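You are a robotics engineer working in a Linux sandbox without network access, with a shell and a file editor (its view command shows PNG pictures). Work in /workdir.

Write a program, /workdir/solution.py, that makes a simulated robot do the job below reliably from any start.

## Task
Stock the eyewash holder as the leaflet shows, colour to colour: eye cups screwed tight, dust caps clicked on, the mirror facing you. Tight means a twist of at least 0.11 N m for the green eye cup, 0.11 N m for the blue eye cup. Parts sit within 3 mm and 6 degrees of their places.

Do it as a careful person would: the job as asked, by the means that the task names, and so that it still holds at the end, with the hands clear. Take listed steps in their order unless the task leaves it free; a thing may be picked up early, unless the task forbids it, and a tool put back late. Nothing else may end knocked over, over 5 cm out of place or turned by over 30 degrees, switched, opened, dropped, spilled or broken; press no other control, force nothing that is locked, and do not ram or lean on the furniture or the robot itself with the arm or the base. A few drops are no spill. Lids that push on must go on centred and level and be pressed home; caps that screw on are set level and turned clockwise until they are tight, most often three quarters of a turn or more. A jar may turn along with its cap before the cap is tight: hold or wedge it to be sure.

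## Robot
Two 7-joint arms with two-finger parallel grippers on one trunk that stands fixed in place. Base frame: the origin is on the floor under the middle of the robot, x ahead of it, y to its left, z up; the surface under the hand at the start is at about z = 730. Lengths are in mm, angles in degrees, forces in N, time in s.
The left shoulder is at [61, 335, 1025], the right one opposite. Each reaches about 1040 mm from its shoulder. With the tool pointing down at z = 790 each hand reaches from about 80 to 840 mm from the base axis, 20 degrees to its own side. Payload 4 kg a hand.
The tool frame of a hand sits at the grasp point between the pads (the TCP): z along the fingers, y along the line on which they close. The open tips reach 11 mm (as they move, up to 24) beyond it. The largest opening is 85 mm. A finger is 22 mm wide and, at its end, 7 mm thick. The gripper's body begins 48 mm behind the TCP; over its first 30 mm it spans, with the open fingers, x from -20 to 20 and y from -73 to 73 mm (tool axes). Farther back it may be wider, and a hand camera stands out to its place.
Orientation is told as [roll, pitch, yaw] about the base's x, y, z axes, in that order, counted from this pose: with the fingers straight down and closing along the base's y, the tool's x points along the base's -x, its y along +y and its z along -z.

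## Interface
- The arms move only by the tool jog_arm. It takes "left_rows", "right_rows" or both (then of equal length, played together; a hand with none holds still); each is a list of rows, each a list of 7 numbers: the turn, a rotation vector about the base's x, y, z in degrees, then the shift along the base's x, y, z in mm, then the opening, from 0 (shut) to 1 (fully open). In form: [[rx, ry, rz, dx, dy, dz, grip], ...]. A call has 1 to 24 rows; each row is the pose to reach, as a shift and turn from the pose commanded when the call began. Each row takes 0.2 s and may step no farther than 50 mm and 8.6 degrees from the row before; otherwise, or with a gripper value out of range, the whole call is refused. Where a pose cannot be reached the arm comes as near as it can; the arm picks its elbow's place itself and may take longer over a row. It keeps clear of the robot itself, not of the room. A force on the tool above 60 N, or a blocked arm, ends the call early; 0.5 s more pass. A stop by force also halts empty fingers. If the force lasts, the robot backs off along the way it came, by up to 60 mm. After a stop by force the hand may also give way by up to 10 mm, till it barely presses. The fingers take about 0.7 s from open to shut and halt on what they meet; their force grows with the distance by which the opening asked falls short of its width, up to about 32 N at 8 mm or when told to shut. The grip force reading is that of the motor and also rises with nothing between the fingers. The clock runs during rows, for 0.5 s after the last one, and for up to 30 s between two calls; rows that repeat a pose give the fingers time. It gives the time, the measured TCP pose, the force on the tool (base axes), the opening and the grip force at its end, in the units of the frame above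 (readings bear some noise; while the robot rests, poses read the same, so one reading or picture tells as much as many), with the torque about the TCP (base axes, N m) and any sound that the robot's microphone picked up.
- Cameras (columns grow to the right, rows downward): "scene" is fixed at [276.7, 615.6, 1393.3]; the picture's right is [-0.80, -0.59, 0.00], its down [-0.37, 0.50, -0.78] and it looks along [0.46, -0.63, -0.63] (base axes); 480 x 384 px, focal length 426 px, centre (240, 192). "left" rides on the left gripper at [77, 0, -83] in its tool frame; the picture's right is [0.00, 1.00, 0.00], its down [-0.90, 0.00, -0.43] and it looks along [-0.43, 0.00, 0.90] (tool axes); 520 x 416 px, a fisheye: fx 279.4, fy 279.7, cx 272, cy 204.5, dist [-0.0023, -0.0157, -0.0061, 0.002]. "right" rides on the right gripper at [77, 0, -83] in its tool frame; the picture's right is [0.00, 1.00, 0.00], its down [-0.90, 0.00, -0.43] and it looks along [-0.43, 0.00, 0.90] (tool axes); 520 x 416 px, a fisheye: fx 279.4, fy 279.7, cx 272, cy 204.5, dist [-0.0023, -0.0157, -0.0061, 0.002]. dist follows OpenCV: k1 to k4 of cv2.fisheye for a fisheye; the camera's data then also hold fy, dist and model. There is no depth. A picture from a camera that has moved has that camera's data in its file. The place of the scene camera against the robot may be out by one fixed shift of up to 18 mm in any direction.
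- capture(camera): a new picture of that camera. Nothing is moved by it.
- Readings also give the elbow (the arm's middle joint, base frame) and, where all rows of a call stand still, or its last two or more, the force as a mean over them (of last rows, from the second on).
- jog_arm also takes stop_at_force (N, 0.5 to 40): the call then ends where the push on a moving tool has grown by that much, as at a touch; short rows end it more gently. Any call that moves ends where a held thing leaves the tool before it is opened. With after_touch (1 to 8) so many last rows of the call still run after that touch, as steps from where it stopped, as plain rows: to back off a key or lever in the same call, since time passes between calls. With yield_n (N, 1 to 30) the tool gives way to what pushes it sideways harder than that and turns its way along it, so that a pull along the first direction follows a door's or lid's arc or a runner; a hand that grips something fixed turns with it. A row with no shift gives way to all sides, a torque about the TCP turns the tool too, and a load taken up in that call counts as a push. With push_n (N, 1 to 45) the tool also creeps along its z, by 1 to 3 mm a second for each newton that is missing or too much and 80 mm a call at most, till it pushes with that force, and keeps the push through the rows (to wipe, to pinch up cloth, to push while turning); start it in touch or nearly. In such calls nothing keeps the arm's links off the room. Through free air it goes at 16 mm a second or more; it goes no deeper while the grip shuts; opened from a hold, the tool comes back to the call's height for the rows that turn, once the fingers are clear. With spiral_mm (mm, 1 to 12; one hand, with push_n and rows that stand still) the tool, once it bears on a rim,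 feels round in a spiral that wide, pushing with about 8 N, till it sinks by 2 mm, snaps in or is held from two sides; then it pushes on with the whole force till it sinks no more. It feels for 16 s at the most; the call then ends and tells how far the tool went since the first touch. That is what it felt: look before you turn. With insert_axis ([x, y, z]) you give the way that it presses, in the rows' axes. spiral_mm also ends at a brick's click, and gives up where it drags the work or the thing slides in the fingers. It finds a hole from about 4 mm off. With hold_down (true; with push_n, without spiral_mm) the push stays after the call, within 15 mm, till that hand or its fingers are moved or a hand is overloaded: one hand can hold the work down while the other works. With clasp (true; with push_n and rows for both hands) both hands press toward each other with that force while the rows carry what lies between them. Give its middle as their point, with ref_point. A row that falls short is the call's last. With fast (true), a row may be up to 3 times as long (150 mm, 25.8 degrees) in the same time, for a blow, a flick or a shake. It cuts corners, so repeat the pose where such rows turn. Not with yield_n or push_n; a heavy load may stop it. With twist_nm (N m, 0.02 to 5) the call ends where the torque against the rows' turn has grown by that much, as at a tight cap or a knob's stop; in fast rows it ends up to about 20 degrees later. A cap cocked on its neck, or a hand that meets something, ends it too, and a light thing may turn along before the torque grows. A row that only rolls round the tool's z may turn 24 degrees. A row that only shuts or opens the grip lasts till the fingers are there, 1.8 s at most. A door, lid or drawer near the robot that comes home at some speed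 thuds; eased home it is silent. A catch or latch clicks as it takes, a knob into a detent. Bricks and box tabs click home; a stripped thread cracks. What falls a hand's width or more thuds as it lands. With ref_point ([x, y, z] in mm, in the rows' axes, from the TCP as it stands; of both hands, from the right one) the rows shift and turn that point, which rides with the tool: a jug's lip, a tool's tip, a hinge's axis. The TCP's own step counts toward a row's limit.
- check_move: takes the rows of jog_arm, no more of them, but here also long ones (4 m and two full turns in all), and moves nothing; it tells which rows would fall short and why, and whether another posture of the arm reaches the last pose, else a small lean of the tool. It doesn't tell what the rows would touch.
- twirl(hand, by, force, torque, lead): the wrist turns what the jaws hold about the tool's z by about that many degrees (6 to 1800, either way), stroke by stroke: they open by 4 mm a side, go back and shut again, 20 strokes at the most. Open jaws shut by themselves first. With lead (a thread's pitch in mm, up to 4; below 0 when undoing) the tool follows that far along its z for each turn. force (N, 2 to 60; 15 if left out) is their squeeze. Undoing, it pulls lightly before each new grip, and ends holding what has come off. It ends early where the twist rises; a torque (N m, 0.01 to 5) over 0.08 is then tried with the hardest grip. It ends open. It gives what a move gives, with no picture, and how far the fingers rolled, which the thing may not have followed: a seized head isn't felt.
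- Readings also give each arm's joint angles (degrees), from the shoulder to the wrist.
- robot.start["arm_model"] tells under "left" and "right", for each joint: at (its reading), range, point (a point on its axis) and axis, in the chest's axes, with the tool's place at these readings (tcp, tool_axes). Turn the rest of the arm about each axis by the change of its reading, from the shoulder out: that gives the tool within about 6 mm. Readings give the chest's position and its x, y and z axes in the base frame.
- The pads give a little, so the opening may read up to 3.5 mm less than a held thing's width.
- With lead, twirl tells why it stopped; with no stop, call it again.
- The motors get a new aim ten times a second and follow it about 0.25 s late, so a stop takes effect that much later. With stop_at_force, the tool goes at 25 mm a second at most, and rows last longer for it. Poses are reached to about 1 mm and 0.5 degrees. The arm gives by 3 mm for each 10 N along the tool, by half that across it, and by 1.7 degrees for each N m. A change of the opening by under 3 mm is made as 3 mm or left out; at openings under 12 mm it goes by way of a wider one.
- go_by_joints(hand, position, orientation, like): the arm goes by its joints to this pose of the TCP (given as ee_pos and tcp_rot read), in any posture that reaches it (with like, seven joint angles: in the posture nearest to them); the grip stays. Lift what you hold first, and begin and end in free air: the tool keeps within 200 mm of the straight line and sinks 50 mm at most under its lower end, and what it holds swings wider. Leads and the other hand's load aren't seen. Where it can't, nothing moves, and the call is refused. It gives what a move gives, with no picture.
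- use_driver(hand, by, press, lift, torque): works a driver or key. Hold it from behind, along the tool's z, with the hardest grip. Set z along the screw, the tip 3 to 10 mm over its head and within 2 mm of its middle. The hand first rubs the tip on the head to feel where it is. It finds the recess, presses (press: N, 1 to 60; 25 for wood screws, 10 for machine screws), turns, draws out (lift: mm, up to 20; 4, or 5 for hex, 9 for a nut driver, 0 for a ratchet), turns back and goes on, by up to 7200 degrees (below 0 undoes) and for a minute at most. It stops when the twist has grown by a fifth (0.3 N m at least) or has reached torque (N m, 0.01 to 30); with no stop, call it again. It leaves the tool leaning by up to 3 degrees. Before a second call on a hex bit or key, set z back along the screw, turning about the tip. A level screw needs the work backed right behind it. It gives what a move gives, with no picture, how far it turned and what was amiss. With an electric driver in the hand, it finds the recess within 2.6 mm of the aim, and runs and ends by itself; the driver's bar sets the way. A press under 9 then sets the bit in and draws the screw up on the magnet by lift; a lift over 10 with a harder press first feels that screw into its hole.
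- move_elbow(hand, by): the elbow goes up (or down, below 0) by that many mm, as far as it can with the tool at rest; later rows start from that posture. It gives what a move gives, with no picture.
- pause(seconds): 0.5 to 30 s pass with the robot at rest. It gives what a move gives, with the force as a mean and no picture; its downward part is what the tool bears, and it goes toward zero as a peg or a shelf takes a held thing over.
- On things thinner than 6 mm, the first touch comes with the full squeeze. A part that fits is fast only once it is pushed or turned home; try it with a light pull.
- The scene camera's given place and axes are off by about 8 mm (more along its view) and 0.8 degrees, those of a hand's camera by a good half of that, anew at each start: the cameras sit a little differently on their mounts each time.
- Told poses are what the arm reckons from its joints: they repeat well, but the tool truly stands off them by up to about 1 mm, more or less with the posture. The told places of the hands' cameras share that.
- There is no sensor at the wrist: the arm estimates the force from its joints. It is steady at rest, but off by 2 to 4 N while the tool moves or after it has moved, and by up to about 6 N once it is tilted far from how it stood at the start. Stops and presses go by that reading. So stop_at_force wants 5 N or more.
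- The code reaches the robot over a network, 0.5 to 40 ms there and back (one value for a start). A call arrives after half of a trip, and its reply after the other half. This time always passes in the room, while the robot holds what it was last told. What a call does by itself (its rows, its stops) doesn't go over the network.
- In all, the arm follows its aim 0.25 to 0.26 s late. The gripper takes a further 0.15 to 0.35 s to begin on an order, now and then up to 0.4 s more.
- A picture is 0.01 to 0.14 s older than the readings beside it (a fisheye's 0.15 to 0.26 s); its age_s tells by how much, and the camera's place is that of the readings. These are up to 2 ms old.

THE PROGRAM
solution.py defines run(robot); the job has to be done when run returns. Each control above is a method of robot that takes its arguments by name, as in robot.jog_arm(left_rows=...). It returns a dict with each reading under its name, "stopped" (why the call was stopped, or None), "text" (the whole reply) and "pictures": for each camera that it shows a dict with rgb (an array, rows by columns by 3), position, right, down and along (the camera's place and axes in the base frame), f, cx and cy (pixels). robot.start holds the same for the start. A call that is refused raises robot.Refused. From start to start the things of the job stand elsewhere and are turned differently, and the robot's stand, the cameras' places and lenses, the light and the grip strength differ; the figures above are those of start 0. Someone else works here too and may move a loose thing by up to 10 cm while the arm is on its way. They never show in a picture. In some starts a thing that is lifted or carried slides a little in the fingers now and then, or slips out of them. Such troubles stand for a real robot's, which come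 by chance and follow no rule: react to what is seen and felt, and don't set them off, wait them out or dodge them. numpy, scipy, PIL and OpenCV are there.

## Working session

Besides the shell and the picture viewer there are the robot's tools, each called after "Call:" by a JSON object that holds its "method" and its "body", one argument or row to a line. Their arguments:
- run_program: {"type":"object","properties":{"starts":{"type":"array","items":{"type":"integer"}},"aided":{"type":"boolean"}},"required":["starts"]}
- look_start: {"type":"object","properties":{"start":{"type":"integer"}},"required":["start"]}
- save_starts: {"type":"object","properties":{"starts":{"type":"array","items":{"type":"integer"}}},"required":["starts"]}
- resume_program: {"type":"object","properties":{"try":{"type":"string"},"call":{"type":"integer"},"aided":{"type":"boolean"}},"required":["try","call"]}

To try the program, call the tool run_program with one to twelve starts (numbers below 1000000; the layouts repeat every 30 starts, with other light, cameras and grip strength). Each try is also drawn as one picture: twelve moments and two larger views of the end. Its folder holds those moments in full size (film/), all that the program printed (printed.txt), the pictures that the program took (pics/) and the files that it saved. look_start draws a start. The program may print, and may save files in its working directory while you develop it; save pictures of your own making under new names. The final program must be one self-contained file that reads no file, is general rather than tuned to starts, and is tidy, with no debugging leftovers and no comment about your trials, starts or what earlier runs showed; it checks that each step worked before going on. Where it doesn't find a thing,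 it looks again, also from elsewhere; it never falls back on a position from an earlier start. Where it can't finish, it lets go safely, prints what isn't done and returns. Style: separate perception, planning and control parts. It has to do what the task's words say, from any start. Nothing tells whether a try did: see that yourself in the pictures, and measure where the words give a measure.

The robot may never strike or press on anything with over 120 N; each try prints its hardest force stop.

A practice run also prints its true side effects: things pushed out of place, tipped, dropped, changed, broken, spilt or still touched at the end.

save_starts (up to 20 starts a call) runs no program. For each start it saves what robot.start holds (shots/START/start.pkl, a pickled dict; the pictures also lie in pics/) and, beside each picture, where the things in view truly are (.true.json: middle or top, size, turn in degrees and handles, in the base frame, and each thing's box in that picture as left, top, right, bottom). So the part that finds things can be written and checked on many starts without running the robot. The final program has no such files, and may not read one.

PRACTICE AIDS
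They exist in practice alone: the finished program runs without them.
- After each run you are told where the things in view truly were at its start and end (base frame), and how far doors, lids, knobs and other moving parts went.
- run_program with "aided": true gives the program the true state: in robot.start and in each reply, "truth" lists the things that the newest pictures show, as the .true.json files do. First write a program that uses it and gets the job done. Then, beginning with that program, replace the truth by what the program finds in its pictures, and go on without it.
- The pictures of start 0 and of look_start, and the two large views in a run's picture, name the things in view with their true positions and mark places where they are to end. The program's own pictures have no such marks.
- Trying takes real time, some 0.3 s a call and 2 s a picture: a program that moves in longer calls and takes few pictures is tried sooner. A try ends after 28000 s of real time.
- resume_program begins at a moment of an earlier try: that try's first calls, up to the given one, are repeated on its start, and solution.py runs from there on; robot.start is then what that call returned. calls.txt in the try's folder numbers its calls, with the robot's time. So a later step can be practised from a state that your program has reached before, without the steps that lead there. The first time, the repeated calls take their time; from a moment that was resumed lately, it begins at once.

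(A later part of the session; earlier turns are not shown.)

```bash
cd /workdir && sed -n '/^class Scene/,$p' src/c_perception.py
```

```text
class Scene:
    """What is known to be on the table."""

    def __init__(self):
        self.holder, self.trays, self.loose, self.stocked = None, [], [], {}

    def things(self, *left_out):
        everything = [self.holder, *self.stocked.values(), *self.loose, *self.trays]
        return [thing for thing in everything if thing is not None and thing not in left_out]

    def tray_under(self, point):
        return next((tray for tray in self.trays if np.all(np.abs(tray.frame.into(point)[:2]) < TRAY.high[:2])), None)

    def floor_at(self, point):
        return TABLE + TRAY_FLOOR * (point is None or self.tray_under(point) is not None)

    def put_holder(self, frame):
        """Note a new place of the holder; what is in it goes along."""
        if self.holder is None:
            self.holder = Thing(HOLDER, frame)
        change = frame @ self.holder.frame.inverse()
        for thing in (self.holder, *self.stocked.values()):
            moved = change @ thing.frame
            thing.frame = Frame.upright(*moved.origin, moved.yaw)

    def find_holder(self, views, area=WORKING_AREA):
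        found = [thing for view in views for thing in detect(view, HOLDER, area, lambda _: TABLE, count=2)]
        best = max(found, key=lambda thing: thing.merit, default=None)
        if best is None or best.merit < SEEN:
            return False
        self.put_holder(best.frame)
        return True

    def find_trays(self, views):
        found = search(views, TRAY, ((400, 790), WORKING_AREA[1]), lambda _: TABLE, [self.holder], 2)
        self.trays = [tray for tray in found if tray.score > SEEN]
        return len(self.trays) == 2

    def find_parts(self, views, wanted):
        """Look for so many loose parts of each kind, on the trays first; tell whether all were found."""
        self.loose = [part for part in self.loose
                      if cross_check(views, replace(part, score=0.5), self.things(part, *self.trays)).score > SEEN]
        front = min(tray.frame.origin[0] for tray in self.trays) - TRAY.high[1] - 40
        table = ((front, WORKING_AREA[0][1]), WORKING_AREA[1])
        for kind in sorted(wanted, key=lambda kind: -kind.height):
            missing = wanted[kind] - sum(part.kind is kind for part in self.loose)
            others, found = self.things(*self.trays), []
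            if missing > 0 and kind not in BOTTLES.values():
                for tray in self.trays:
                    area = [(middle - 135, middle + 135) for middle in tray.frame.origin[:2]]
                    found += [part for part in search(views, kind, area, self.floor_at, others, missing)
                              if part.score > 0.18 and self.tray_under(part.frame.origin)]
            if len(found) < missing:
                found += [part for part in search(views, kind, table, self.floor_at, others + found, missing + 1)
                          if part.score > SEEN and has_its_band(views, part, others)]
            self.loose += [self._squared(part) for part in sorted(found, key=lambda part: -part.score)[:missing]]
        return not wanted - Counter(part.kind for part in self.loose)

    def _squared(self, part):
        """The part with its front toward the robot; round parts are taken to be turned like their tray."""
        tray = self.tray_under(part.frame.origin)
        yaw = tray.frame.yaw if tray and not part.kind.period else part.frame.yaw
        return Thing(part.kind, Frame.upright(*part.frame.origin, wrap(yaw + 90, 180) - 90), part.score)

    def follow(self, view, thing, hiding=()):
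        """Measure a thing anew, and look around for it if it has gone; tell whether it was seen."""
        others = [*self.things(thing, *self.trays), *hiding]
        seen = measure(view, thing, others)
        stayed = seen.apart(thing) < 4 and min(seen.score, seen.in_sight) > FAINT
        if not stayed and seen.merit < SEEN + 0.1 and thing not in self.stocked.values():
            area = [(middle - 130, middle + 130) for middle in thing.frame.origin[:2]]
            floor_at = self.floor_at if thing is not self.holder else lambda _: TABLE
            around = [found for found in detect(view, thing.kind, area, floor_at, others, 6)
                      if found.merit > max(SEEN + 0.1, 1.5 * seen.merit)
                      and not any(overlap(found, other) for other in others if other not in self.stocked.values())]
            if around:
                seen = around[0] if thing is self.holder else self._squared(around[0])
        if not stayed and seen.merit < SEEN:
            return False
        if thing is self.holder:
            self.put_holder(seen.frame)
        else:
            thing.frame = seen.frame
        return True

    def misses(self, view, thing):
        """Whether a view should show a thing well, and does not."""
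        seen = measure(view, thing, self.things(thing, *self.trays), span=3)
        return seen.in_sight > 0.4 and seen.score < FAINT / 2

    def on_rim(self, view, kind, seat, depth):
        """Whether a part shows better on the rim of its seat than down in it."""
        down, up = (measure(view, Thing(kind, seat.shifted(UP * rise)), self.things(*self.trays), span=4)
                    for rise in (0, depth))
        return up.score > down.score

    def follow_around(self, view, part):
        """Measure a loose part anew, with whatever is near it and well in sight."""
        for thing in (self.holder, *self.loose):
            near = thing is not part and thing.apart(part) < 80 + thing.kind.radius
            if near and outline(view, thing, self.things(thing, *self.trays))[2] > 0.7:
                self.follow(view, thing)
        return self.follow(view, part)
```

```bash
cd /workdir && cp solution.py tmp/final_v3.py && rm -rf tmp/src_v3 && cp -r src tmp/src_v3
```

```text
(no output)
```

Call:
{"method": "run_program", "body": {
  "starts": [910,911,912,913,914,915,916,917,918,919,920,921]
}}

```text
start 910: the program ran to its end; ended at 911 s after 616 calls; force stops 0; side effects: none; picture: runs/040_start910/film.png
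truly, at the start (base frame, mm): eyewash holder middle [657.0, 120.0, 786.0], turned 33.0 degrees; green eyewash bottle middle [848.0, 409.0, 795.0], turned -132.0 degrees; pink pod middle [509.0, 399.0, 775.0], turned -84.0 degrees; pink pod middle [504.0, 449.0, 775.0], turned -84.0 degrees; pink pod middle [559.0, 404.0, 775.0], turned -84.0 degrees; pink pod middle [554.0, 454.0, 775.0], turned -84.0 degrees; eye pad pack middle [614.0, 437.0, 765.0], turned -84.0 degrees; blue eyewash bottle middle [691.0, -242.0, 799.0], turned -98.0 degrees; yellow pod middle [525.0, -233.0, 775.0], turned -111.0 degrees; yellow pod middle [507.0, -280.0, 775.0], turned -111.0 degrees; yellow pod middle [572.0, -251.0, 775.0], turned -111.0 degrees; yellow pod middle [554.0, -298.0, 775.0], turned -111.0 degrees; eye pad pack middle [616.0, -298.0, 765.0], turned -111.0 degrees; mirror middle [670.0, 448.0, 793.0], turned -84.0 degrees; green eye cup middle [598.0, 337.0, 755.0], turned -84.0 degrees; green dust cap middle [524.0, 334.0, 743.0], turned -84.0 degrees
truly, at the end (base frame, mm): eyewash holder middle [582.0, 66.0, 786.0], turned -89.0 degrees; green eyewash bottle middle [597.0, 178.0, 803.0], turned -119.0 degrees; pink pod middle [536.0, 119.0, 779.0], turned -89.0 degrees; pink pod middle [536.0, 83.0, 779.0], turned -87.0 degrees; pink pod middle [537.0, 12.0, 779.0], turned -89.0 degrees; pink pod middle [537.0, 47.0, 779.0], turned -89.0 degrees; eye pad pack middle [535.0, 178.0, 769.0], turned -89.0 degrees; blue eyewash bottle middle [600.0, -47.0, 803.0], turned -90.0 degrees; yellow pod middle [577.0, 12.0, 779.0], turned -89.0 degrees; yellow pod middle [576.0, 120.0, 779.0], turned -90.0 degrees; yellow pod middle [576.0, 84.0, 779.0], turned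 -90.0 degrees; yellow pod middle [577.0, 48.0, 779.0], turned -89.0 degrees; eye pad pack middle [537.0, -46.0, 769.0], turned -90.0 degrees; mirror middle [627.0, 66.0, 797.0], turned -89.0 degrees; green eye cup middle [597.0, 178.0, 875.0], turned -75.0 degrees; green dust cap middle [597.0, 178.0, 896.0], turned -41.0 degrees
The green bottle is in place.
The blue bottle is in place.
The green eye cup is in place.
The blue eye cup is in place.
The green dust cap is in place.
The blue dust cap is in place.
The mirror is in place.
The yellow pod 1 is in place.
The yellow pod 2 is in place.
The yellow pod 3 is in place.
The yellow pod 4 is in place.
The pink pod 1 is in place.
The pink pod 2 is in place.
The pink pod 3 is in place.
The pink pod 4 is in place.
The eye pad pack 1 is in place.
The eye pad pack 2 is in place.
The holder is stocked.

start 911: the program ran to its end; ended at 898 s after 600 calls; force stops 0; side effects: none; picture: runs/040_start911/film.png
truly, at the start (base frame, mm): eyewash holder middle [552.0, 27.0, 786.0], turned -42.0 degrees; green eyewash bottle middle [648.0, 288.0, 799.0], turned -97.0 degrees; pink pod middle [467.0, 323.0, 775.0], turned -82.0 degrees; pink pod middle [460.0, 372.0, 775.0], turned -82.0 degrees; pink pod middle [517.0, 330.0, 775.0], turned -82.0 degrees; pink pod middle [509.0, 379.0, 775.0], turned -82.0 degrees; eye pad pack middle [570.0, 366.0, 765.0], turned -82.0 degrees; blue eyewash bottle middle [637.0, -234.0, 799.0], turned 66.0 degrees; yellow pod middle [458.0, -300.0, 775.0], turned -95.0 degrees; yellow pod middle [453.0, -350.0, 775.0], turned -95.0 degrees; yellow pod middle [508.0, -304.0, 775.0], turned -95.0 degrees; yellow pod middle [503.0, -354.0, 775.0], turned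 -95.0 degrees; eye pad pack middle [563.0, -337.0, 765.0], turned -95.0 degrees; mirror middle [629.0, 380.0, 793.0], turned -82.0 degrees; green eye cup middle [559.0, 265.0, 755.0], turned -82.0 degrees; green dust cap middle [485.0, 259.0, 743.0], turned -82.0 degrees
truly, at the end (base frame, mm): eyewash holder middle [581.0, 8.0, 786.0], turned -90.0 degrees; green eyewash bottle middle [597.0, 120.0, 803.0], turned -135.0 degrees; pink pod middle [535.0, 62.0, 779.0], turned -91.0 degrees; pink pod middle [535.0, -10.0, 779.0], turned -90.0 degrees; pink pod middle [535.0, -46.0, 779.0], turned -91.0 degrees; pink pod middle [535.0, 26.0, 779.0], turned -90.0 degrees; eye pad pack middle [535.0, 120.0, 769.0], turned -90.0 degrees; blue eyewash bottle middle [596.0, -104.0, 803.0], turned 72.0 degrees; yellow pod middle [575.0, -46.0, 779.0], turned -91.0 degrees; yellow pod middle [575.0, 62.0, 779.0], turned -90.0 degrees; yellow pod middle [575.0, 26.0, 779.0], turned -90.0 degrees; yellow pod middle [575.0, -10.0, 779.0], turned -90.0 degrees; eye pad pack middle [534.0, -104.0, 769.0], turned -90.0 degrees; mirror middle [625.0, 8.0, 797.0], turned -90.0 degrees; green eye cup middle [597.0, 120.0, 875.0], turned -74.0 degrees; green dust cap middle [597.0, 120.0, 896.0], turned -45.0 degrees
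The green bottle is in place.
The blue bottle is in place.
The green eye cup is in place.
The blue eye cup is in place.
The green dust cap is in place.
The blue dust cap is in place.
The mirror is in place.
The yellow pod 1 is in place.
The yellow pod 2 is in place.
The yellow pod 3 is in place.
The yellow pod 4 is in place.
The pink pod 1 is in place.
The pink pod 2 is in place.
The pink pod 3 is in place.
The pink pod 4 is in place.
The eye pad pack 1 is in place.
The eye pad pack 2 is in place.
The holder is stocked.

start 912: the program ran to its end; ended at 895 s after 588 calls; force stops 0; side effects: none; picture: runs/040_start912/film.png
truly, at the start (base frame, mm): eyewash holder middle [578.0, -113.0, 786.0], turned 19.0 degrees; green eyewash bottle middle [808.0, 209.0, 795.0], turned 15.0 degrees; pink pod middle [449.0, 241.0, 775.0], turned -99.0 degrees; pink pod middle [457.0, 291.0, 775.0], turned -99.0 degrees; pink pod middle [498.0, 233.0, 775.0], turned -99.0 degrees; pink pod middle [506.0, 283.0, 775.0], turned -99.0 degrees; eye pad pack middle [560.0, 252.0, 765.0], turned -99.0 degrees; blue eyewash bottle middle [695.0, -425.0, 795.0], turned 127.0 degrees; yellow pod middle [467.0, -388.0, 775.0], turned -97.0 degrees; yellow pod middle [461.0, -438.0, 775.0], turned -97.0 degrees; yellow pod middle [517.0, -394.0, 775.0], turned -97.0 degrees; yellow pod middle [511.0, -444.0, 775.0], turned -97.0 degrees; eye pad pack middle [571.0, -429.0, 765.0], turned -97.0 degrees; mirror middle [616.0, 248.0, 793.0], turned -99.0 degrees; green eye cup middle [519.0, 159.0, 755.0], turned -99.0 degrees; green dust cap middle [446.0, 175.0, 743.0], turned -99.0 degrees
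truly, at the end (base frame, mm): eyewash holder middle [582.0, -82.0, 786.0], turned -90.0 degrees; green eyewash bottle middle [599.0, 30.0, 803.0], turned 14.0 degrees; pink pod middle [536.0, -135.0, 779.0], turned -93.0 degrees; pink pod middle [536.0, -99.0, 779.0], turned -89.0 degrees; pink pod middle [536.0, -27.0, 779.0], turned -89.0 degrees; pink pod middle [536.0, -64.0, 779.0], turned -90.0 degrees; eye pad pack middle [536.0, 31.0, 769.0], turned -90.0 degrees; blue eyewash bottle middle [597.0, -194.0, 803.0], turned 80.0 degrees; yellow pod middle [575.0, -136.0, 779.0], turned -90.0 degrees; yellow pod middle [576.0, -28.0, 779.0], turned -89.0 degrees; yellow pod middle [576.0, -64.0, 779.0], turned -91.0 degrees; yellow pod middle [576.0, -99.0, 779.0], turned -90.0 degrees; eye pad pack middle [535.0, -193.0, 769.0], turned -90.0 degrees; mirror middle [625.0, -82.0, 797.0], turned -90.0 degrees; green eye cup middle [599.0, 30.0, 875.0], turned -92.0 degrees; green dust cap middle [599.0, 30.0, 896.0], turned -43.0 degrees
The green bottle is in place.
The blue bottle is in place.
The green eye cup is in place.
The blue eye cup is in place.
The green dust cap is in place.
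The blue dust cap is in place.
The mirror is in place.
The yellow pod 1 is in place.
The yellow pod 2 is in place.
The yellow pod 3 is in place.
The yellow pod 4 is in place.
The pink pod 1 is in place.
The pink pod 2 is in place.
The pink pod 3 is in place.
The pink pod 4 is in place.
The eye pad pack 1 is in place.
The eye pad pack 2 is in place.
The holder is stocked.

start 913: the program ran to its end; ended at 908 s after 586 calls; force stops 0; side effects: none; picture: runs/040_start913/film.png
truly, at the start (base frame, mm): eyewash holder middle [633.0, -43.0, 786.0], turned -10.0 degrees; green eyewash bottle middle [752.0, 154.0, 795.0], turned 82.0 degrees; pink pod middle [496.0, 224.0, 775.0], turned -95.0 degrees; pink pod middle [500.0, 274.0, 775.0], turned -95.0 degrees; pink pod middle [546.0, 220.0, 775.0], turned -95.0 degrees; pink pod middle [550.0, 270.0, 775.0], turned -95.0 degrees; eye pad pack middle [606.0, 243.0, 765.0], turned -95.0 degrees; blue eyewash bottle middle [768.0, -252.0, 795.0], turned 162.0 degrees; yellow pod middle [497.0, -440.0, 775.0], turned -76.0 degrees; yellow pod middle [509.0, -489.0, 775.0], turned -76.0 degrees; yellow pod middle [545.0, -428.0, 775.0], turned -76.0 degrees; yellow pod middle [557.0, -476.0, 775.0], turned -76.0 degrees; eye pad pack middle [608.0, -441.0, 765.0], turned -76.0 degrees; mirror middle [663.0, 243.0, 793.0], turned -95.0 degrees; green eye cup middle [572.0, 147.0, 755.0], turned -95.0 degrees; green dust cap middle [499.0, 157.0, 743.0], turned -95.0 degrees
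truly, at the end (base frame, mm): eyewash holder middle [582.0, -81.0, 786.0], turned -90.0 degrees; green eyewash bottle middle [598.0, 31.0, 803.0], turned 61.0 degrees; pink pod middle [535.0, -27.0, 779.0], turned -89.0 degrees; pink pod middle [536.0, -63.0, 779.0], turned -90.0 degrees; pink pod middle [536.0, -135.0, 779.0], turned -89.0 degrees; pink pod middle [536.0, -99.0, 779.0], turned -89.0 degrees; eye pad pack middle [536.0, 31.0, 769.0], turned -90.0 degrees; blue eyewash bottle middle [598.0, -193.0, 803.0], turned 118.0 degrees; yellow pod middle [576.0, -135.0, 779.0], turned -90.0 degrees; yellow pod middle [575.0, -27.0, 779.0], turned -88.0 degrees; yellow pod middle [576.0, -63.0, 779.0], turned -89.0 degrees; yellow pod middle [576.0, -99.0, 779.0], turned -90.0 degrees; eye pad pack middle [536.0, -193.0, 769.0], turned -89.0 degrees; mirror middle [626.0, -81.0, 797.0], turned -90.0 degrees; green eye cup middle [598.0, 31.0, 875.0], turned -94.0 degrees; green dust cap middle [598.0, 31.0, 896.0], turned -44.0 degrees
The green bottle is in place.
The blue bottle is in place.
The green eye cup is in place.
The blue eye cup is in place.
The green dust cap is in place.
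The blue dust cap is in place.
The mirror is in place.
The yellow pod 1 is in place.
The yellow pod 2 is in place.
The yellow pod 3 is in place.
The yellow pod 4 is in place.
The pink pod 1 is in place.
The pink pod 2 is in place.
The pink pod 3 is in place.
The pink pod 4 is in place.
The eye pad pack 1 is in place.
The eye pad pack 2 is in place.
The holder is stocked.

start 914: the program ran to its end; ended at 933 s after 622 calls; force stops 0; side effects: none; picture: runs/040_start914/film.png
truly, at the start (base frame, mm): eyewash holder middle [683.0, -50.0, 786.0], turned 159.0 degrees; green eyewash bottle middle [822.0, 252.0, 795.0], turned 92.0 degrees; pink pod middle [547.0, 269.0, 775.0], turned -94.0 degrees; pink pod middle [550.0, 319.0, 775.0], turned -94.0 degrees; pink pod middle [597.0, 266.0, 775.0], turned -94.0 degrees; pink pod middle [600.0, 316.0, 775.0], turned -94.0 degrees; eye pad pack middle [656.0, 290.0, 765.0], turned -94.0 degrees; blue eyewash bottle middle [733.0, -354.0, 799.0], turned -175.0 degrees; yellow pod middle [564.0, -351.0, 775.0], turned -81.0 degrees; yellow pod middle [572.0, -400.0, 775.0], turned -81.0 degrees; yellow pod middle [614.0, -343.0, 775.0], turned -81.0 degrees; yellow pod middle [621.0, -393.0, 775.0], turned -81.0 degrees; eye pad pack middle [675.0, -362.0, 765.0], turned -81.0 degrees; mirror middle [713.0, 291.0, 793.0], turned -94.0 degrees; green eye cup middle [624.0, 194.0, 755.0], turned -94.0 degrees; green dust cap middle [550.0, 203.0, 743.0], turned -94.0 degrees
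truly, at the end (base frame, mm): eyewash holder middle [581.0, -30.0, 786.0], turned -90.0 degrees; green eyewash bottle middle [597.0, 83.0, 803.0], turned 104.0 degrees; pink pod middle [534.0, 24.0, 779.0], turned -89.0 degrees; pink pod middle [535.0, -12.0, 779.0], turned -90.0 degrees; pink pod middle [535.0, -84.0, 779.0], turned -89.0 degrees; pink pod middle [535.0, -48.0, 779.0], turned -90.0 degrees; eye pad pack middle [534.0, 82.0, 769.0], turned -90.0 degrees; blue eyewash bottle middle [598.0, -142.0, 803.0], turned 145.0 degrees; yellow pod middle [575.0, -84.0, 779.0], turned -90.0 degrees; yellow pod middle [575.0, 24.0, 779.0], turned -89.0 degrees; yellow pod middle [575.0, -12.0, 779.0], turned -91.0 degrees; yellow pod middle [575.0, -48.0, 779.0], turned -90.0 degrees; eye pad pack middle [535.0, -143.0, 769.0], turned -90.0 degrees; mirror middle [625.0, -30.0, 797.0], turned -90.0 degrees; green eye cup middle [597.0, 83.0, 875.0], turned -92.0 degrees; green dust cap middle [597.0, 83.0, 896.0], turned -150.0 degrees
The green bottle is in place.
The blue bottle is in place.
The green eye cup is in place.
The blue eye cup is in place.
The green dust cap is in place.
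The blue dust cap is in place.
The mirror is in place.
The yellow pod 1 is in place.
The yellow pod 2 is in place.
The yellow pod 3 is in place.
The yellow pod 4 is in place.
The pink pod 1 is in place.
The pink pod 2 is in place.
The pink pod 3 is in place.
The pink pod 4 is in place.
The eye pad pack 1 is in place.
The eye pad pack 2 is in place.
The holder is stocked.

start 915: the program ran to its end; ended at 961 s after 653 calls; force stops 0; side effects: none; picture: runs/040_start915/film.png
truly, at the start (base frame, mm): eyewash holder middle [574.0, -11.0, 786.0], turned 160.0 degrees; green eyewash bottle middle [724.0, 267.0, 795.0], turned 74.0 degrees; pink pod middle [457.0, 374.0, 775.0], turned -95.0 degrees; pink pod middle [461.0, 424.0, 775.0], turned -95.0 degrees; pink pod middle [507.0, 370.0, 775.0], turned -95.0 degrees; pink pod middle [511.0, 420.0, 775.0], turned -95.0 degrees; eye pad pack middle [567.0, 394.0, 765.0], turned -95.0 degrees; blue eyewash bottle middle [780.0, -209.0, 795.0], turned -90.0 degrees; yellow pod middle [449.0, -264.0, 775.0], turned -92.0 degrees; yellow pod middle [448.0, -314.0, 775.0], turned -92.0 degrees; yellow pod middle [499.0, -266.0, 775.0], turned -92.0 degrees; yellow pod middle [498.0, -316.0, 775.0], turned -92.0 degrees; eye pad pack middle [556.0, -296.0, 765.0], turned -92.0 degrees; mirror middle [624.0, 394.0, 793.0], turned -95.0 degrees; green eye cup middle [534.0, 298.0, 755.0], turned -95.0 degrees; green dust cap middle [460.0, 308.0, 743.0], turned -95.0 degrees
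truly, at the end (base frame, mm): eyewash holder middle [582.0, 24.0, 786.0], turned -90.0 degrees; green eyewash bottle middle [598.0, 136.0, 803.0], turned 119.0 degrees; pink pod middle [535.0, -30.0, 779.0], turned -91.0 degrees; pink pod middle [536.0, 6.0, 779.0], turned -90.0 degrees; pink pod middle [536.0, 78.0, 779.0], turned -90.0 degrees; pink pod middle [536.0, 42.0, 779.0], turned -89.0 degrees; eye pad pack middle [536.0, 136.0, 769.0], turned -90.0 degrees; blue eyewash bottle middle [597.0, -88.0, 803.0], turned -93.0 degrees; yellow pod middle [575.0, -30.0, 779.0], turned -90.0 degrees; yellow pod middle [576.0, 78.0, 779.0], turned -91.0 degrees; yellow pod middle [575.0, 42.0, 779.0], turned -90.0 degrees; yellow pod middle [575.0, 6.0, 779.0], turned -90.0 degrees; eye pad pack middle [534.0, -88.0, 769.0], turned -90.0 degrees; mirror middle [626.0, 24.0, 797.0], turned -90.0 degrees; green eye cup middle [598.0, 136.0, 875.0], turned -88.0 degrees; green dust cap middle [598.0, 136.0, 896.0], turned -49.0 degrees
The green bottle is in place.
The blue bottle is in place.
The green eye cup is in place.
The blue eye cup is in place.
The green dust cap is in place.
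The blue dust cap is in place.
mirror: the left arm fell short.
The mirror is in place.
The yellow pod 1 is in place.
The yellow pod 2 is in place.
The yellow pod 3 is in place.
The yellow pod 4 is in place.
The pink pod 1 is in place.
The pink pod 2 is in place.
The pink pod 3 is in place.
The pink pod 4 is in place.
The eye pad pack 1 is in place.
The eye pad pack 2 is in place.
The holder is stocked.

start 916: the program ran to its end; ended at 925 s after 594 calls; force stops 0; side effects: none; picture: runs/040_start916/film.png
truly, at the start (base frame, mm): eyewash holder middle [650.0, -22.0, 786.0], turned -50.0 degrees; green eyewash bottle middle [833.0, 236.0, 795.0], turned 109.0 degrees; pink pod middle [603.0, 315.0, 775.0], turned -90.0 degrees; pink pod middle [602.0, 365.0, 775.0], turned -90.0 degrees; pink pod middle [653.0, 315.0, 775.0], turned -90.0 degrees; pink pod middle [652.0, 365.0, 775.0], turned -90.0 degrees; eye pad pack middle [710.0, 343.0, 765.0], turned -90.0 degrees; blue eyewash bottle middle [884.0, -324.0, 795.0], turned -65.0 degrees; yellow pod middle [564.0, -320.0, 775.0], turned -90.0 degrees; yellow pod middle [564.0, -370.0, 775.0], turned -90.0 degrees; yellow pod middle [614.0, -320.0, 775.0], turned -90.0 degrees; yellow pod middle [614.0, -370.0, 775.0], turned -90.0 degrees; eye pad pack middle [672.0, -349.0, 765.0], turned -90.0 degrees; mirror middle [770.0, 349.0, 793.0], turned -90.0 degrees; green eye cup middle [685.0, 245.0, 755.0], turned -90.0 degrees; green dust cap middle [611.0, 249.0, 743.0], turned -90.0 degrees
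truly, at the end (base frame, mm): eyewash holder middle [582.0, -1.0, 786.0], turned -90.0 degrees; green eyewash bottle middle [597.0, 112.0, 803.0], turned 125.0 degrees; pink pod middle [536.0, 53.0, 779.0], turned -90.0 degrees; pink pod middle [535.0, -19.0, 779.0], turned -90.0 degrees; pink pod middle [535.0, -55.0, 779.0], turned -90.0 degrees; pink pod middle [536.0, 17.0, 779.0], turned -90.0 degrees; eye pad pack middle [535.0, 110.0, 769.0], turned -90.0 degrees; blue eyewash bottle middle [598.0, -113.0, 803.0], turned -80.0 degrees; yellow pod middle [576.0, -54.0, 779.0], turned -90.0 degrees; yellow pod middle [576.0, 53.0, 779.0], turned -90.0 degrees; yellow pod middle [576.0, 17.0, 779.0], turned -90.0 degrees; yellow pod middle [575.0, -18.0, 779.0], turned -90.0 degrees; eye pad pack middle [536.0, -113.0, 769.0], turned -90.0 degrees; mirror middle [625.0, -1.0, 797.0], turned -90.0 degrees; green eye cup middle [597.0, 112.0, 875.0], turned -88.0 degrees; green dust cap middle [597.0, 112.0, 896.0], turned -49.0 degrees
The green bottle is in place.
The blue bottle is in place.
The green eye cup is in place.
The blue eye cup is in place.
The green dust cap is in place.
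The blue dust cap is in place.
The mirror is in place.
The yellow pod 1 is in place.
The yellow pod 2 is in place.
The yellow pod 3 is in place.
The yellow pod 4 is in place.
The pink pod 1 is in place.
The pink pod 2 is in place.
The pink pod 3 is in place.
The pink pod 4 is in place.
The eye pad pack 1 is in place.
The eye pad pack 2 is in place.
The holder is stocked.

start 917: the program ran to its end; ended at 908 s after 619 calls; force stops 0; side effects: none; picture: runs/040_start917/film.png
truly, at the start (base frame, mm): eyewash holder middle [667.0, 60.0, 786.0], turned -158.0 degrees; green eyewash bottle middle [779.0, 340.0, 795.0], turned -180.0 degrees; pink pod middle [503.0, 320.0, 775.0], turned -90.0 degrees; pink pod middle [503.0, 370.0, 775.0], turned -90.0 degrees; pink pod middle [553.0, 320.0, 775.0], turned -90.0 degrees; pink pod middle [553.0, 370.0, 775.0], turned -90.0 degrees; eye pad pack middle [611.0, 348.0, 765.0], turned -90.0 degrees; blue eyewash bottle middle [763.0, -127.0, 795.0], turned 81.0 degrees; yellow pod middle [505.0, -234.0, 775.0], turned -98.0 degrees; yellow pod middle [498.0, -284.0, 775.0], turned -98.0 degrees; yellow pod middle [554.0, -242.0, 775.0], turned -98.0 degrees; yellow pod middle [547.0, -291.0, 775.0], turned -98.0 degrees; eye pad pack middle [608.0, -278.0, 765.0], turned -98.0 degrees; mirror middle [668.0, 352.0, 793.0], turned -90.0 degrees; green eye cup middle [584.0, 250.0, 755.0], turned -90.0 degrees; green dust cap middle [510.0, 254.0, 743.0], turned -90.0 degrees
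truly, at the end (base frame, mm): eyewash holder middle [622.0, 38.0, 786.0], turned -90.0 degrees; green eyewash bottle middle [638.0, 151.0, 803.0], turned -147.0 degrees; pink pod middle [576.0, 93.0, 779.0], turned -89.0 degrees; pink pod middle [576.0, 21.0, 779.0], turned -91.0 degrees; pink pod middle [576.0, -16.0, 779.0], turned -87.0 degrees; pink pod middle [576.0, 57.0, 779.0], turned -90.0 degrees; eye pad pack middle [576.0, 151.0, 769.0], turned -90.0 degrees; blue eyewash bottle middle [638.0, -74.0, 803.0], turned 80.0 degrees; yellow pod middle [616.0, -16.0, 779.0], turned -91.0 degrees; yellow pod middle [617.0, 92.0, 779.0], turned -89.0 degrees; yellow pod middle [616.0, 56.0, 779.0], turned -89.0 degrees; yellow pod middle [616.0, 20.0, 779.0], turned -91.0 degrees; eye pad pack middle [575.0, -74.0, 769.0], turned -90.0 degrees; mirror middle [666.0, 39.0, 797.0], turned -90.0 degrees; green eye cup middle [638.0, 151.0, 875.0], turned -89.0 degrees; green dust cap middle [638.0, 151.0, 896.0], turned -46.0 degrees
The green bottle is in place.
The blue bottle is in place.
The green eye cup is in place.
The blue eye cup is in place.
The green dust cap is in place.
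The blue dust cap is in place.
The mirror is in place.
The yellow pod 1 is in place.
The yellow pod 2 is in place.
The yellow pod 3 is in place.
The yellow pod 4 is in place.
The pink pod 1 is in place.
The pink pod 2 is in place.
The pink pod 3 is in place.
The pink pod 4 is in place.
The eye pad pack 1 is in place.
The eye pad pack 2 is in place.
The holder is stocked.

start 918: the program ran to its end; ended at 1069 s after 730 calls; force stops 0; side effects: none; picture: runs/040_start918/film.png
truly, at the start (base frame, mm): eyewash holder middle [673.0, 76.0, 786.0], turned -171.0 degrees; green eyewash bottle middle [895.0, 357.0, 795.0], turned 67.0 degrees; pink pod middle [557.0, 311.0, 775.0], turned -85.0 degrees; pink pod middle [552.0, 360.0, 775.0], turned -85.0 degrees; pink pod middle [606.0, 315.0, 775.0], turned -85.0 degrees; pink pod middle [602.0, 365.0, 775.0], turned -85.0 degrees; eye pad pack middle [662.0, 348.0, 765.0], turned -85.0 degrees; blue eyewash bottle middle [900.0, -259.0, 795.0], turned -78.0 degrees; yellow pod middle [556.0, -270.0, 775.0], turned -98.0 degrees; yellow pod middle [549.0, -320.0, 775.0], turned -98.0 degrees; yellow pod middle [605.0, -277.0, 775.0], turned -98.0 degrees; yellow pod middle [598.0, -326.0, 775.0], turned -98.0 degrees; eye pad pack middle [659.0, -312.0, 765.0], turned -98.0 degrees; mirror middle [717.0, 358.0, 793.0], turned -85.0 degrees; green eye cup middle [644.0, 248.0, 755.0], turned -85.0 degrees; green dust cap middle [570.0, 245.0, 743.0], turned -85.0 degrees
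truly, at the end (base frame, mm): eyewash holder middle [583.0, 19.0, 786.0], turned -90.0 degrees; green eyewash bottle middle [599.0, 131.0, 803.0], turned 81.0 degrees; pink pod middle [537.0, 73.0, 779.0], turned -90.0 degrees; pink pod middle [537.0, 37.0, 779.0], turned -89.0 degrees; pink pod middle [536.0, -35.0, 779.0], turned -89.0 degrees; pink pod middle [536.0, 1.0, 779.0], turned -90.0 degrees; eye pad pack middle [536.0, 132.0, 769.0], turned -90.0 degrees; blue eyewash bottle middle [599.0, -93.0, 803.0], turned -101.0 degrees; yellow pod middle [577.0, 73.0, 779.0], turned -89.0 degrees; yellow pod middle [576.0, 1.0, 779.0], turned -93.0 degrees; yellow pod middle [576.0, -35.0, 779.0], turned -91.0 degrees; yellow pod middle [577.0, 37.0, 779.0], turned -89.0 degrees; eye pad pack middle [536.0, -92.0, 769.0], turned -90.0 degrees; mirror middle [627.0, 19.0, 797.0], turned -90.0 degrees; green eye cup middle [599.0, 131.0, 875.0], turned -73.0 degrees; green dust cap middle [599.0, 131.0, 896.0], turned -150.0 degrees
The green bottle is in place.
blue bottle: it does not go in.
The blue bottle is in place.
The green eye cup is in place.
The blue eye cup is in place.
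The green dust cap is in place.
The blue dust cap is in place.
The mirror is in place.
The yellow pod 1 is in place.
The yellow pod 2 is in place.
The yellow pod 3 is in place.
The yellow pod 4 is in place.
The pink pod 1 is in place.
The pink pod 2 is in place.
The pink pod 3 is in place.
The pink pod 4 is in place.
The eye pad pack 1 is in place.
The eye pad pack 2 is in place.
The holder is stocked.

start 919: the program ran to its end; ended at 900 s after 589 calls; force stops 0; side effects: none; picture: runs/040_start919/film.png
truly, at the start (base frame, mm): eyewash holder middle [590.0, -9.0, 786.0], turned -91.0 degrees; green eyewash bottle middle [845.0, 168.0, 795.0], turned 154.0 degrees; pink pod middle [570.0, 300.0, 775.0], turned -87.0 degrees; pink pod middle [567.0, 350.0, 775.0], turned -87.0 degrees; pink pod middle [620.0, 303.0, 775.0], turned -87.0 degrees; pink pod middle [617.0, 352.0, 775.0], turned -87.0 degrees; eye pad pack middle [676.0, 334.0, 765.0], turned -87.0 degrees; blue eyewash bottle middle [753.0, -325.0, 799.0], turned -1.0 degrees; yellow pod middle [585.0, -311.0, 775.0], turned -92.0 degrees; yellow pod middle [583.0, -361.0, 775.0], turned -92.0 degrees; yellow pod middle [635.0, -313.0, 775.0], turned -92.0 degrees; yellow pod middle [633.0, -363.0, 775.0], turned -92.0 degrees; eye pad pack middle [692.0, -342.0, 765.0], turned -92.0 degrees; mirror middle [732.0, 342.0, 793.0], turned -87.0 degrees; green eye cup middle [655.0, 234.0, 755.0], turned -87.0 degrees; green dust cap middle [581.0, 234.0, 743.0], turned -87.0 degrees
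truly, at the end (base frame, mm): eyewash holder middle [591.0, -9.0, 786.0], turned -91.0 degrees; green eyewash bottle middle [608.0, 103.0, 803.0], turned 170.0 degrees; pink pod middle [545.0, 45.0, 779.0], turned -89.0 degrees; pink pod middle [544.0, -27.0, 779.0], turned -91.0 degrees; pink pod middle [544.0, -63.0, 779.0], turned -90.0 degrees; pink pod middle [545.0, 9.0, 779.0], turned -90.0 degrees; eye pad pack middle [545.0, 104.0, 769.0], turned -90.0 degrees; blue eyewash bottle middle [605.0, -121.0, 803.0], turned -43.0 degrees; yellow pod middle [584.0, -63.0, 779.0], turned -92.0 degrees; yellow pod middle [585.0, 45.0, 779.0], turned -91.0 degrees; yellow pod middle [584.0, 9.0, 779.0], turned -90.0 degrees; yellow pod middle [585.0, -27.0, 779.0], turned -90.0 degrees; eye pad pack middle [544.0, -121.0, 769.0], turned -90.0 degrees; mirror middle [635.0, -10.0, 797.0], turned -91.0 degrees; green eye cup middle [608.0, 103.0, 875.0], turned -73.0 degrees; green dust cap middle [608.0, 103.0, 896.0], turned -54.0 degrees
The green bottle is in place.
The blue bottle is in place.
The green eye cup is in place.
The blue eye cup is in place.
The green dust cap is in place.
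The blue dust cap is in place.
The mirror is in place.
The yellow pod 1 is in place.
The yellow pod 2 is in place.
The yellow pod 3 is in place.
The yellow pod 4 is in place.
The pink pod 1 is in place.
The pink pod 2 is in place.
The pink pod 3 is in place.
The pink pod 4 is in place.
The eye pad pack 1 is in place.
The eye pad pack 2 is in place.
The holder is stocked.

start 920: the program ran to its end; ended at 900 s after 602 calls; force stops 0; side effects: none; picture: runs/040_start920/film.png
truly, at the start (base frame, mm): eyewash holder middle [616.0, -154.0, 786.0], turned -19.0 degrees; green eyewash bottle middle [719.0, 73.0, 795.0], turned 115.0 degrees; pink pod middle [445.0, 198.0, 775.0], turned -90.0 degrees; pink pod middle [445.0, 248.0, 775.0], turned -90.0 degrees; pink pod middle [495.0, 198.0, 775.0], turned -90.0 degrees; pink pod middle [495.0, 248.0, 775.0], turned -90.0 degrees; eye pad pack middle [553.0, 227.0, 765.0], turned -90.0 degrees; blue eyewash bottle middle [669.0, -376.0, 799.0], turned -101.0 degrees; yellow pod middle [505.0, -409.0, 775.0], turned -101.0 degrees; yellow pod middle [496.0, -458.0, 775.0], turned -101.0 degrees; yellow pod middle [555.0, -418.0, 775.0], turned -101.0 degrees; yellow pod middle [545.0, -467.0, 775.0], turned -101.0 degrees; eye pad pack middle [606.0, -456.0, 765.0], turned -101.0 degrees; mirror middle [609.0, 232.0, 793.0], turned -90.0 degrees; green eye cup middle [527.0, 129.0, 755.0], turned -90.0 degrees; green dust cap middle [453.0, 132.0, 743.0], turned -90.0 degrees
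truly, at the end (base frame, mm): eyewash holder middle [582.0, -85.0, 786.0], turned -90.0 degrees; green eyewash bottle middle [599.0, 28.0, 803.0], turned 101.0 degrees; pink pod middle [535.0, -138.0, 779.0], turned -90.0 degrees; pink pod middle [536.0, -102.0, 779.0], turned -92.0 degrees; pink pod middle [536.0, -31.0, 779.0], turned -90.0 degrees; pink pod middle [536.0, -67.0, 779.0], turned -90.0 degrees; eye pad pack middle [537.0, 28.0, 769.0], turned -91.0 degrees; blue eyewash bottle middle [598.0, -197.0, 803.0], turned -150.0 degrees; yellow pod middle [575.0, -139.0, 779.0], turned -90.0 degrees; yellow pod middle [576.0, -31.0, 779.0], turned -90.0 degrees; yellow pod middle [576.0, -67.0, 779.0], turned -90.0 degrees; yellow pod middle [576.0, -103.0, 779.0], turned -91.0 degrees; eye pad pack middle [535.0, -196.0, 769.0], turned -90.0 degrees; mirror middle [626.0, -84.0, 797.0], turned -90.0 degrees; green eye cup middle [599.0, 28.0, 875.0], turned -89.0 degrees; green dust cap middle [599.0, 28.0, 896.0], turned -42.0 degrees
The green bottle is in place.
The blue bottle is in place.
The green eye cup is in place.
The blue eye cup is in place.
The green dust cap is in place.
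The blue dust cap is in place.
The mirror is in place.
The yellow pod 1 is in place.
The yellow pod 2 is in place.
The yellow pod 3 is in place.
The yellow pod 4 is in place.
The pink pod 1 is in place.
The pink pod 2 is in place.
The pink pod 3 is in place.
The pink pod 4 is in place.
The eye pad pack 1 is in place.
The eye pad pack 2 is in place.
The holder is stocked.

start 921: the program ran to its end; ended at 1344 s after 942 calls; force stops 0; side effects: none; picture: runs/040_start921/film.png
truly, at the start (base frame, mm): eyewash holder middle [650.0, 33.0, 786.0], turned -4.0 degrees; green eyewash bottle middle [779.0, 192.0, 795.0], turned -103.0 degrees; pink pod middle [597.0, 373.0, 775.0], turned -96.0 degrees; pink pod middle [602.0, 423.0, 775.0], turned -96.0 degrees; pink pod middle [647.0, 368.0, 775.0], turned -96.0 degrees; pink pod middle [652.0, 418.0, 775.0], turned -96.0 degrees; eye pad pack middle [707.0, 390.0, 765.0], turned -96.0 degrees; blue eyewash bottle middle [894.0, -179.0, 795.0], turned -142.0 degrees; yellow pod middle [545.0, -320.0, 775.0], turned -77.0 degrees; yellow pod middle [557.0, -368.0, 775.0], turned -77.0 degrees; yellow pod middle [594.0, -308.0, 775.0], turned -77.0 degrees; yellow pod middle [605.0, -357.0, 775.0], turned -77.0 degrees; eye pad pack middle [657.0, -322.0, 765.0], turned -77.0 degrees; mirror middle [764.0, 389.0, 793.0], turned -96.0 degrees; green eye cup middle [671.0, 295.0, 755.0], turned -96.0 degrees; green dust cap middle [598.0, 307.0, 743.0], turned -96.0 degrees
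truly, at the end (base frame, mm): eyewash holder middle [582.0, 15.0, 786.0], turned -90.0 degrees; green eyewash bottle middle [598.0, 128.0, 803.0], turned -102.0 degrees; pink pod middle [536.0, 68.0, 779.0], turned -90.0 degrees; pink pod middle [536.0, -3.0, 779.0], turned -90.0 degrees; pink pod middle [536.0, -39.0, 779.0], turned -90.0 degrees; pink pod middle [536.0, 33.0, 779.0], turned -90.0 degrees; eye pad pack middle [535.0, 128.0, 769.0], turned -90.0 degrees; blue eyewash bottle middle [599.0, -97.0, 803.0], turned -157.0 degrees; yellow pod middle [576.0, -39.0, 779.0], turned -90.0 degrees; yellow pod middle [576.0, 69.0, 779.0], turned -90.0 degrees; yellow pod middle [576.0, 33.0, 779.0], turned -90.0 degrees; yellow pod middle [576.0, -3.0, 779.0], turned -89.0 degrees; eye pad pack middle [816.0, -119.0, 741.0], turned -90.0 degrees; mirror middle [626.0, 15.0, 797.0], turned -90.0 degrees; green eye cup middle [598.0, 128.0, 875.0], turned -88.0 degrees; green dust cap middle [598.0, 128.0, 896.0], turned -45.0 degrees
The green bottle is in place.
The blue bottle is in place.
The green eye cup is in place.
The blue eye cup is in place.
The green dust cap is in place.
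The blue dust cap is in place.
The mirror is in place.
The yellow pod 1 is in place.
The yellow pod 2 is in place.
The yellow pod 3 is in place.
The yellow pod 4 is in place.
The pink pod 1 is in place.
The pink pod 2 is in place.
The pink pod 3 is in place.
The pink pod 4 is in place.
The eye pad pack 1 is in place.
eye pad pack 2: it does not go in.
eye pad pack 2: the fingers closed on 44 mm instead of 48.
eye pad pack 2: the fingers closed on 44 mm instead of 48.
eye pad pack 2: the fingers closed on 44 mm instead of 48.
eye pad pack 2: the fingers closed on 44 mm instead of 48.
eye pad pack 2: the fingers closed on 44 mm instead of 48.
Not done: eye pad pack 2
```

```bash
cd /workdir; ls runs/040_start921; head -c 600 runs/040_start921/calls.txt; echo; sed -n 575,680p runs/040_start921/calls.txt | cut -c1-170; ls runs/040_start921/pics/*.png | wc -l; cat tmp/pics.py
```

```text
calls.txt
film
film.png
pics
printed.txt
solution.py
1 9.0 s go_by_joints
2 17.9 s go_by_joints
3 20.9 s jog_arm
4 21.9 s pause
5 21.9 s capture
6 24.6 s jog_arm
7 25.6 s pause
8 25.7 s capture
9 28.3 s jog_arm
10 29.3 s pause
11 29.3 s capture
12 32.0 s jog_arm
13 33.1 s pause
14 33.1 s capture
15 35.0 s jog_arm
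16 36.1 s pause
17 36.1 s capture
18 37.9 s jog_arm
19 38.8 s jog_arm
20 39.8 s pause
21 39.8 s capture
22 54.0 s jog_arm
23 55.0 s pause
24 55.0 s capture
25 57.3 s jog_arm
26 58.4 s pause
27 58.4 s capture
28 60.7 s jog_arm
29 61.8 s pause
30 61.8 s capture
31 63.1 s jog_arm
32 64.2 s pause
33 64.2 s capture
34 68.9 s jog_arm
35 70.5 
575 895.4 s jog_arm
576 896.4 s pause
577 896.5 s capture
578 898.1 s jog_arm
579 900.0 s jog_arm
580 901.0 s pause
581 901.0 s capture
582 902.0 s jog_arm
583 903.1 s jog_arm
584 904.3 s jog_arm
585 909.2 s jog_arm
586 910.2 s pause
587 910.3 s capture
588 912.0 s jog_arm
589 913.0 s pause
590 913.1 s capture
591 914.2 s jog_arm
592 915.1 s jog_arm
593 917.4 s jog_arm
594 918.4 s pause
595 918.4 s capture
596 919.7 s jog_arm
597 921.2 s jog_arm
598 922.2 s pause
599 922.2 s capture
600 926.5 s jog_arm
601 928.4 s jog_arm
602 929.4 s pause
603 929.4 s capture
604 931.0 s jog_arm
605 933.0 s jog_arm
606 934.0 s pause
607 934.0 s capture
608 935.0 s jog_arm
609 935.9 s jog_arm
610 936.9 s jog_arm
611 937.8 s jog_arm
612 938.9 s jog_arm
613 940.0 s jog_arm
614 944.9 s jog_arm
615 945.8 s jog_arm
616 946.8 s pause
617 946.9 s capture
618 948.7 s jog_arm
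619 949.7 s pause
620 949.7 s capture
621 950.8 s jog_arm
622 951.7 s jog_arm
623 952.7 s jog_arm
624 953.6 s jog_arm
625 954.5 s jog_arm
626 955.9 s jog_arm
627 957.0 s jog_arm
628 958.8 s jog_arm
629 959.8 s pause
630 959.8 s capture
631 960.9 s jog_arm
632 961.9 s jog_arm
633 963.2 s jog_arm
634 964.3 s jog_arm
635 966.2 s jog_arm
636 967.2 s pause
637 967.3 s capture
638 968.4 s jog_arm
639 969.3 s jog_arm
640 970.2 s jog_arm
641 971.1 s jog_arm
642 972.1 s jog_arm
643 973.6 s jog_arm
644 974.7 s jog_arm
645 977.2 s jog_arm
646 978.2 s pause
647 978.3 s capture
648 979.4 s jog_arm
649 980.3 s jog_arm
650 981.2 s jog_arm
651 982.1 s jog_arm
652 983.1 s jog_arm
653 984.6 s jog_arm
654 986.5 s jog_arm
655 988.3 s jog_arm
656 989.3 s pause
657 989.3 s capture
658 990.4 s jog_arm
659 991.3 s jog_arm
660 992.9 s jog_arm
661 994.0 s jog_arm
662 995.8 s jog_arm
663 996.8 s pause
664 996.8 s capture
665 997.9 s jog_arm
666 998.8 s jog_arm
667 999.8 s jog_arm
668 1000.7 s jog_arm
669 1001.6 s jog_arm
670 1003.1 s jog_arm
671 1004.2 s jog_arm
672 1006.1 s jog_arm
673 1007.2 s pause
674 1007.2 s capture
675 1008.3 s jog_arm
676 1009.2 s jog_arm
677 1010.2 s jog_arm
678 1011.1 s jog_arm
679 1012.0 s jog_arm
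680 1013.5 s jog_arm
182
import sys,glob,numpy as np,cv2
from PIL import Image
d=glob.glob(f'/workdir/runs/{sys.argv[1]}*')[0];ims=[]
for n in sys.argv[2:]:
    p=glob.glob(d+f'/pics/{int(n):03d}_*.png')[0]
    im=np.array(Image.open(p).convert('RGB')).astype(float)
    im=np.clip(im*min(2.2,220/np.percentile(im,97)),0,255).astype('uint8').copy()
    cv2.putText(im,n,(5,20),0,.6,(255,0,0),2);ims.append(im)
while len(ims)%3: ims.append(ims[0]*0)
Image.fromarray(np.vstack([np.hstack(ims[i:i+3]) for i in range(0,len(ims),3)])).save('/workdir/tmp/a.png')
```

```bash
cd /workdir && grep capture runs/040_start921/calls.txt | awk '{printf "%d:%s ", NR, $1}' | cut -d' ' -f112-160; ls runs/040_start921/pics/*.png | sed -n '116,150p' | xargs -n1 basename | tr '\n' ' '
```

```text
112:630 113:637 114:647 115:657 116:664 117:674 118:690 119:693 120:696 121:699 122:702 123:705 124:709 125:713 126:723 127:726 128:729 129:732 130:735 131:738 132:741 133:745 134:755 135:759 136:763 137:766 138:769 139:772 140:776 141:782 142:788 143:791 144:794 145:798 146:802 147:806 148:809 149:814 150:826 151:829 152:832 153:835 154:838 155:841 156:844 157:848 158:861 159:864 160:867
683_right.png 693_right.png 703_right.png 711_right.png 721_right.png 737_left.png 740_left.png 743_left.png 746_right.png 749_right.png 752_right.png 757_right.png 761_right.png 771_left.png 774_left.png 777_left.png 780_right.png 783_right.png 786_right.png 789_right.png 793_right.png 804_left.png 808_left.png 812_left.png 815_right.png 818_right.png 821_right.png 825_left.png 831_right.png 837_left.png 840_left.png 843_left.png 847_right.png 852_right.png 856_right.png 
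```

```bash
cd /workdir && ls runs/040_start921/pics/*.png | sed -n '108,121p' | xargs -n1 basename | tr '\n' ' '; python tmp/pics.py 040_start921 $(ls runs/040_start921/pics/*.png | sed -n '111,119p' | xargs -n1 basename | cut -c1-3)
```

```text
635_left.png 640_left.png 644_left.png 648_right.png 652_right.png 663_right.png 666_right.png 676_right.png 683_right.png 693_right.png 703_right.png 711_right.png 721_right.png 737_left.png 
```

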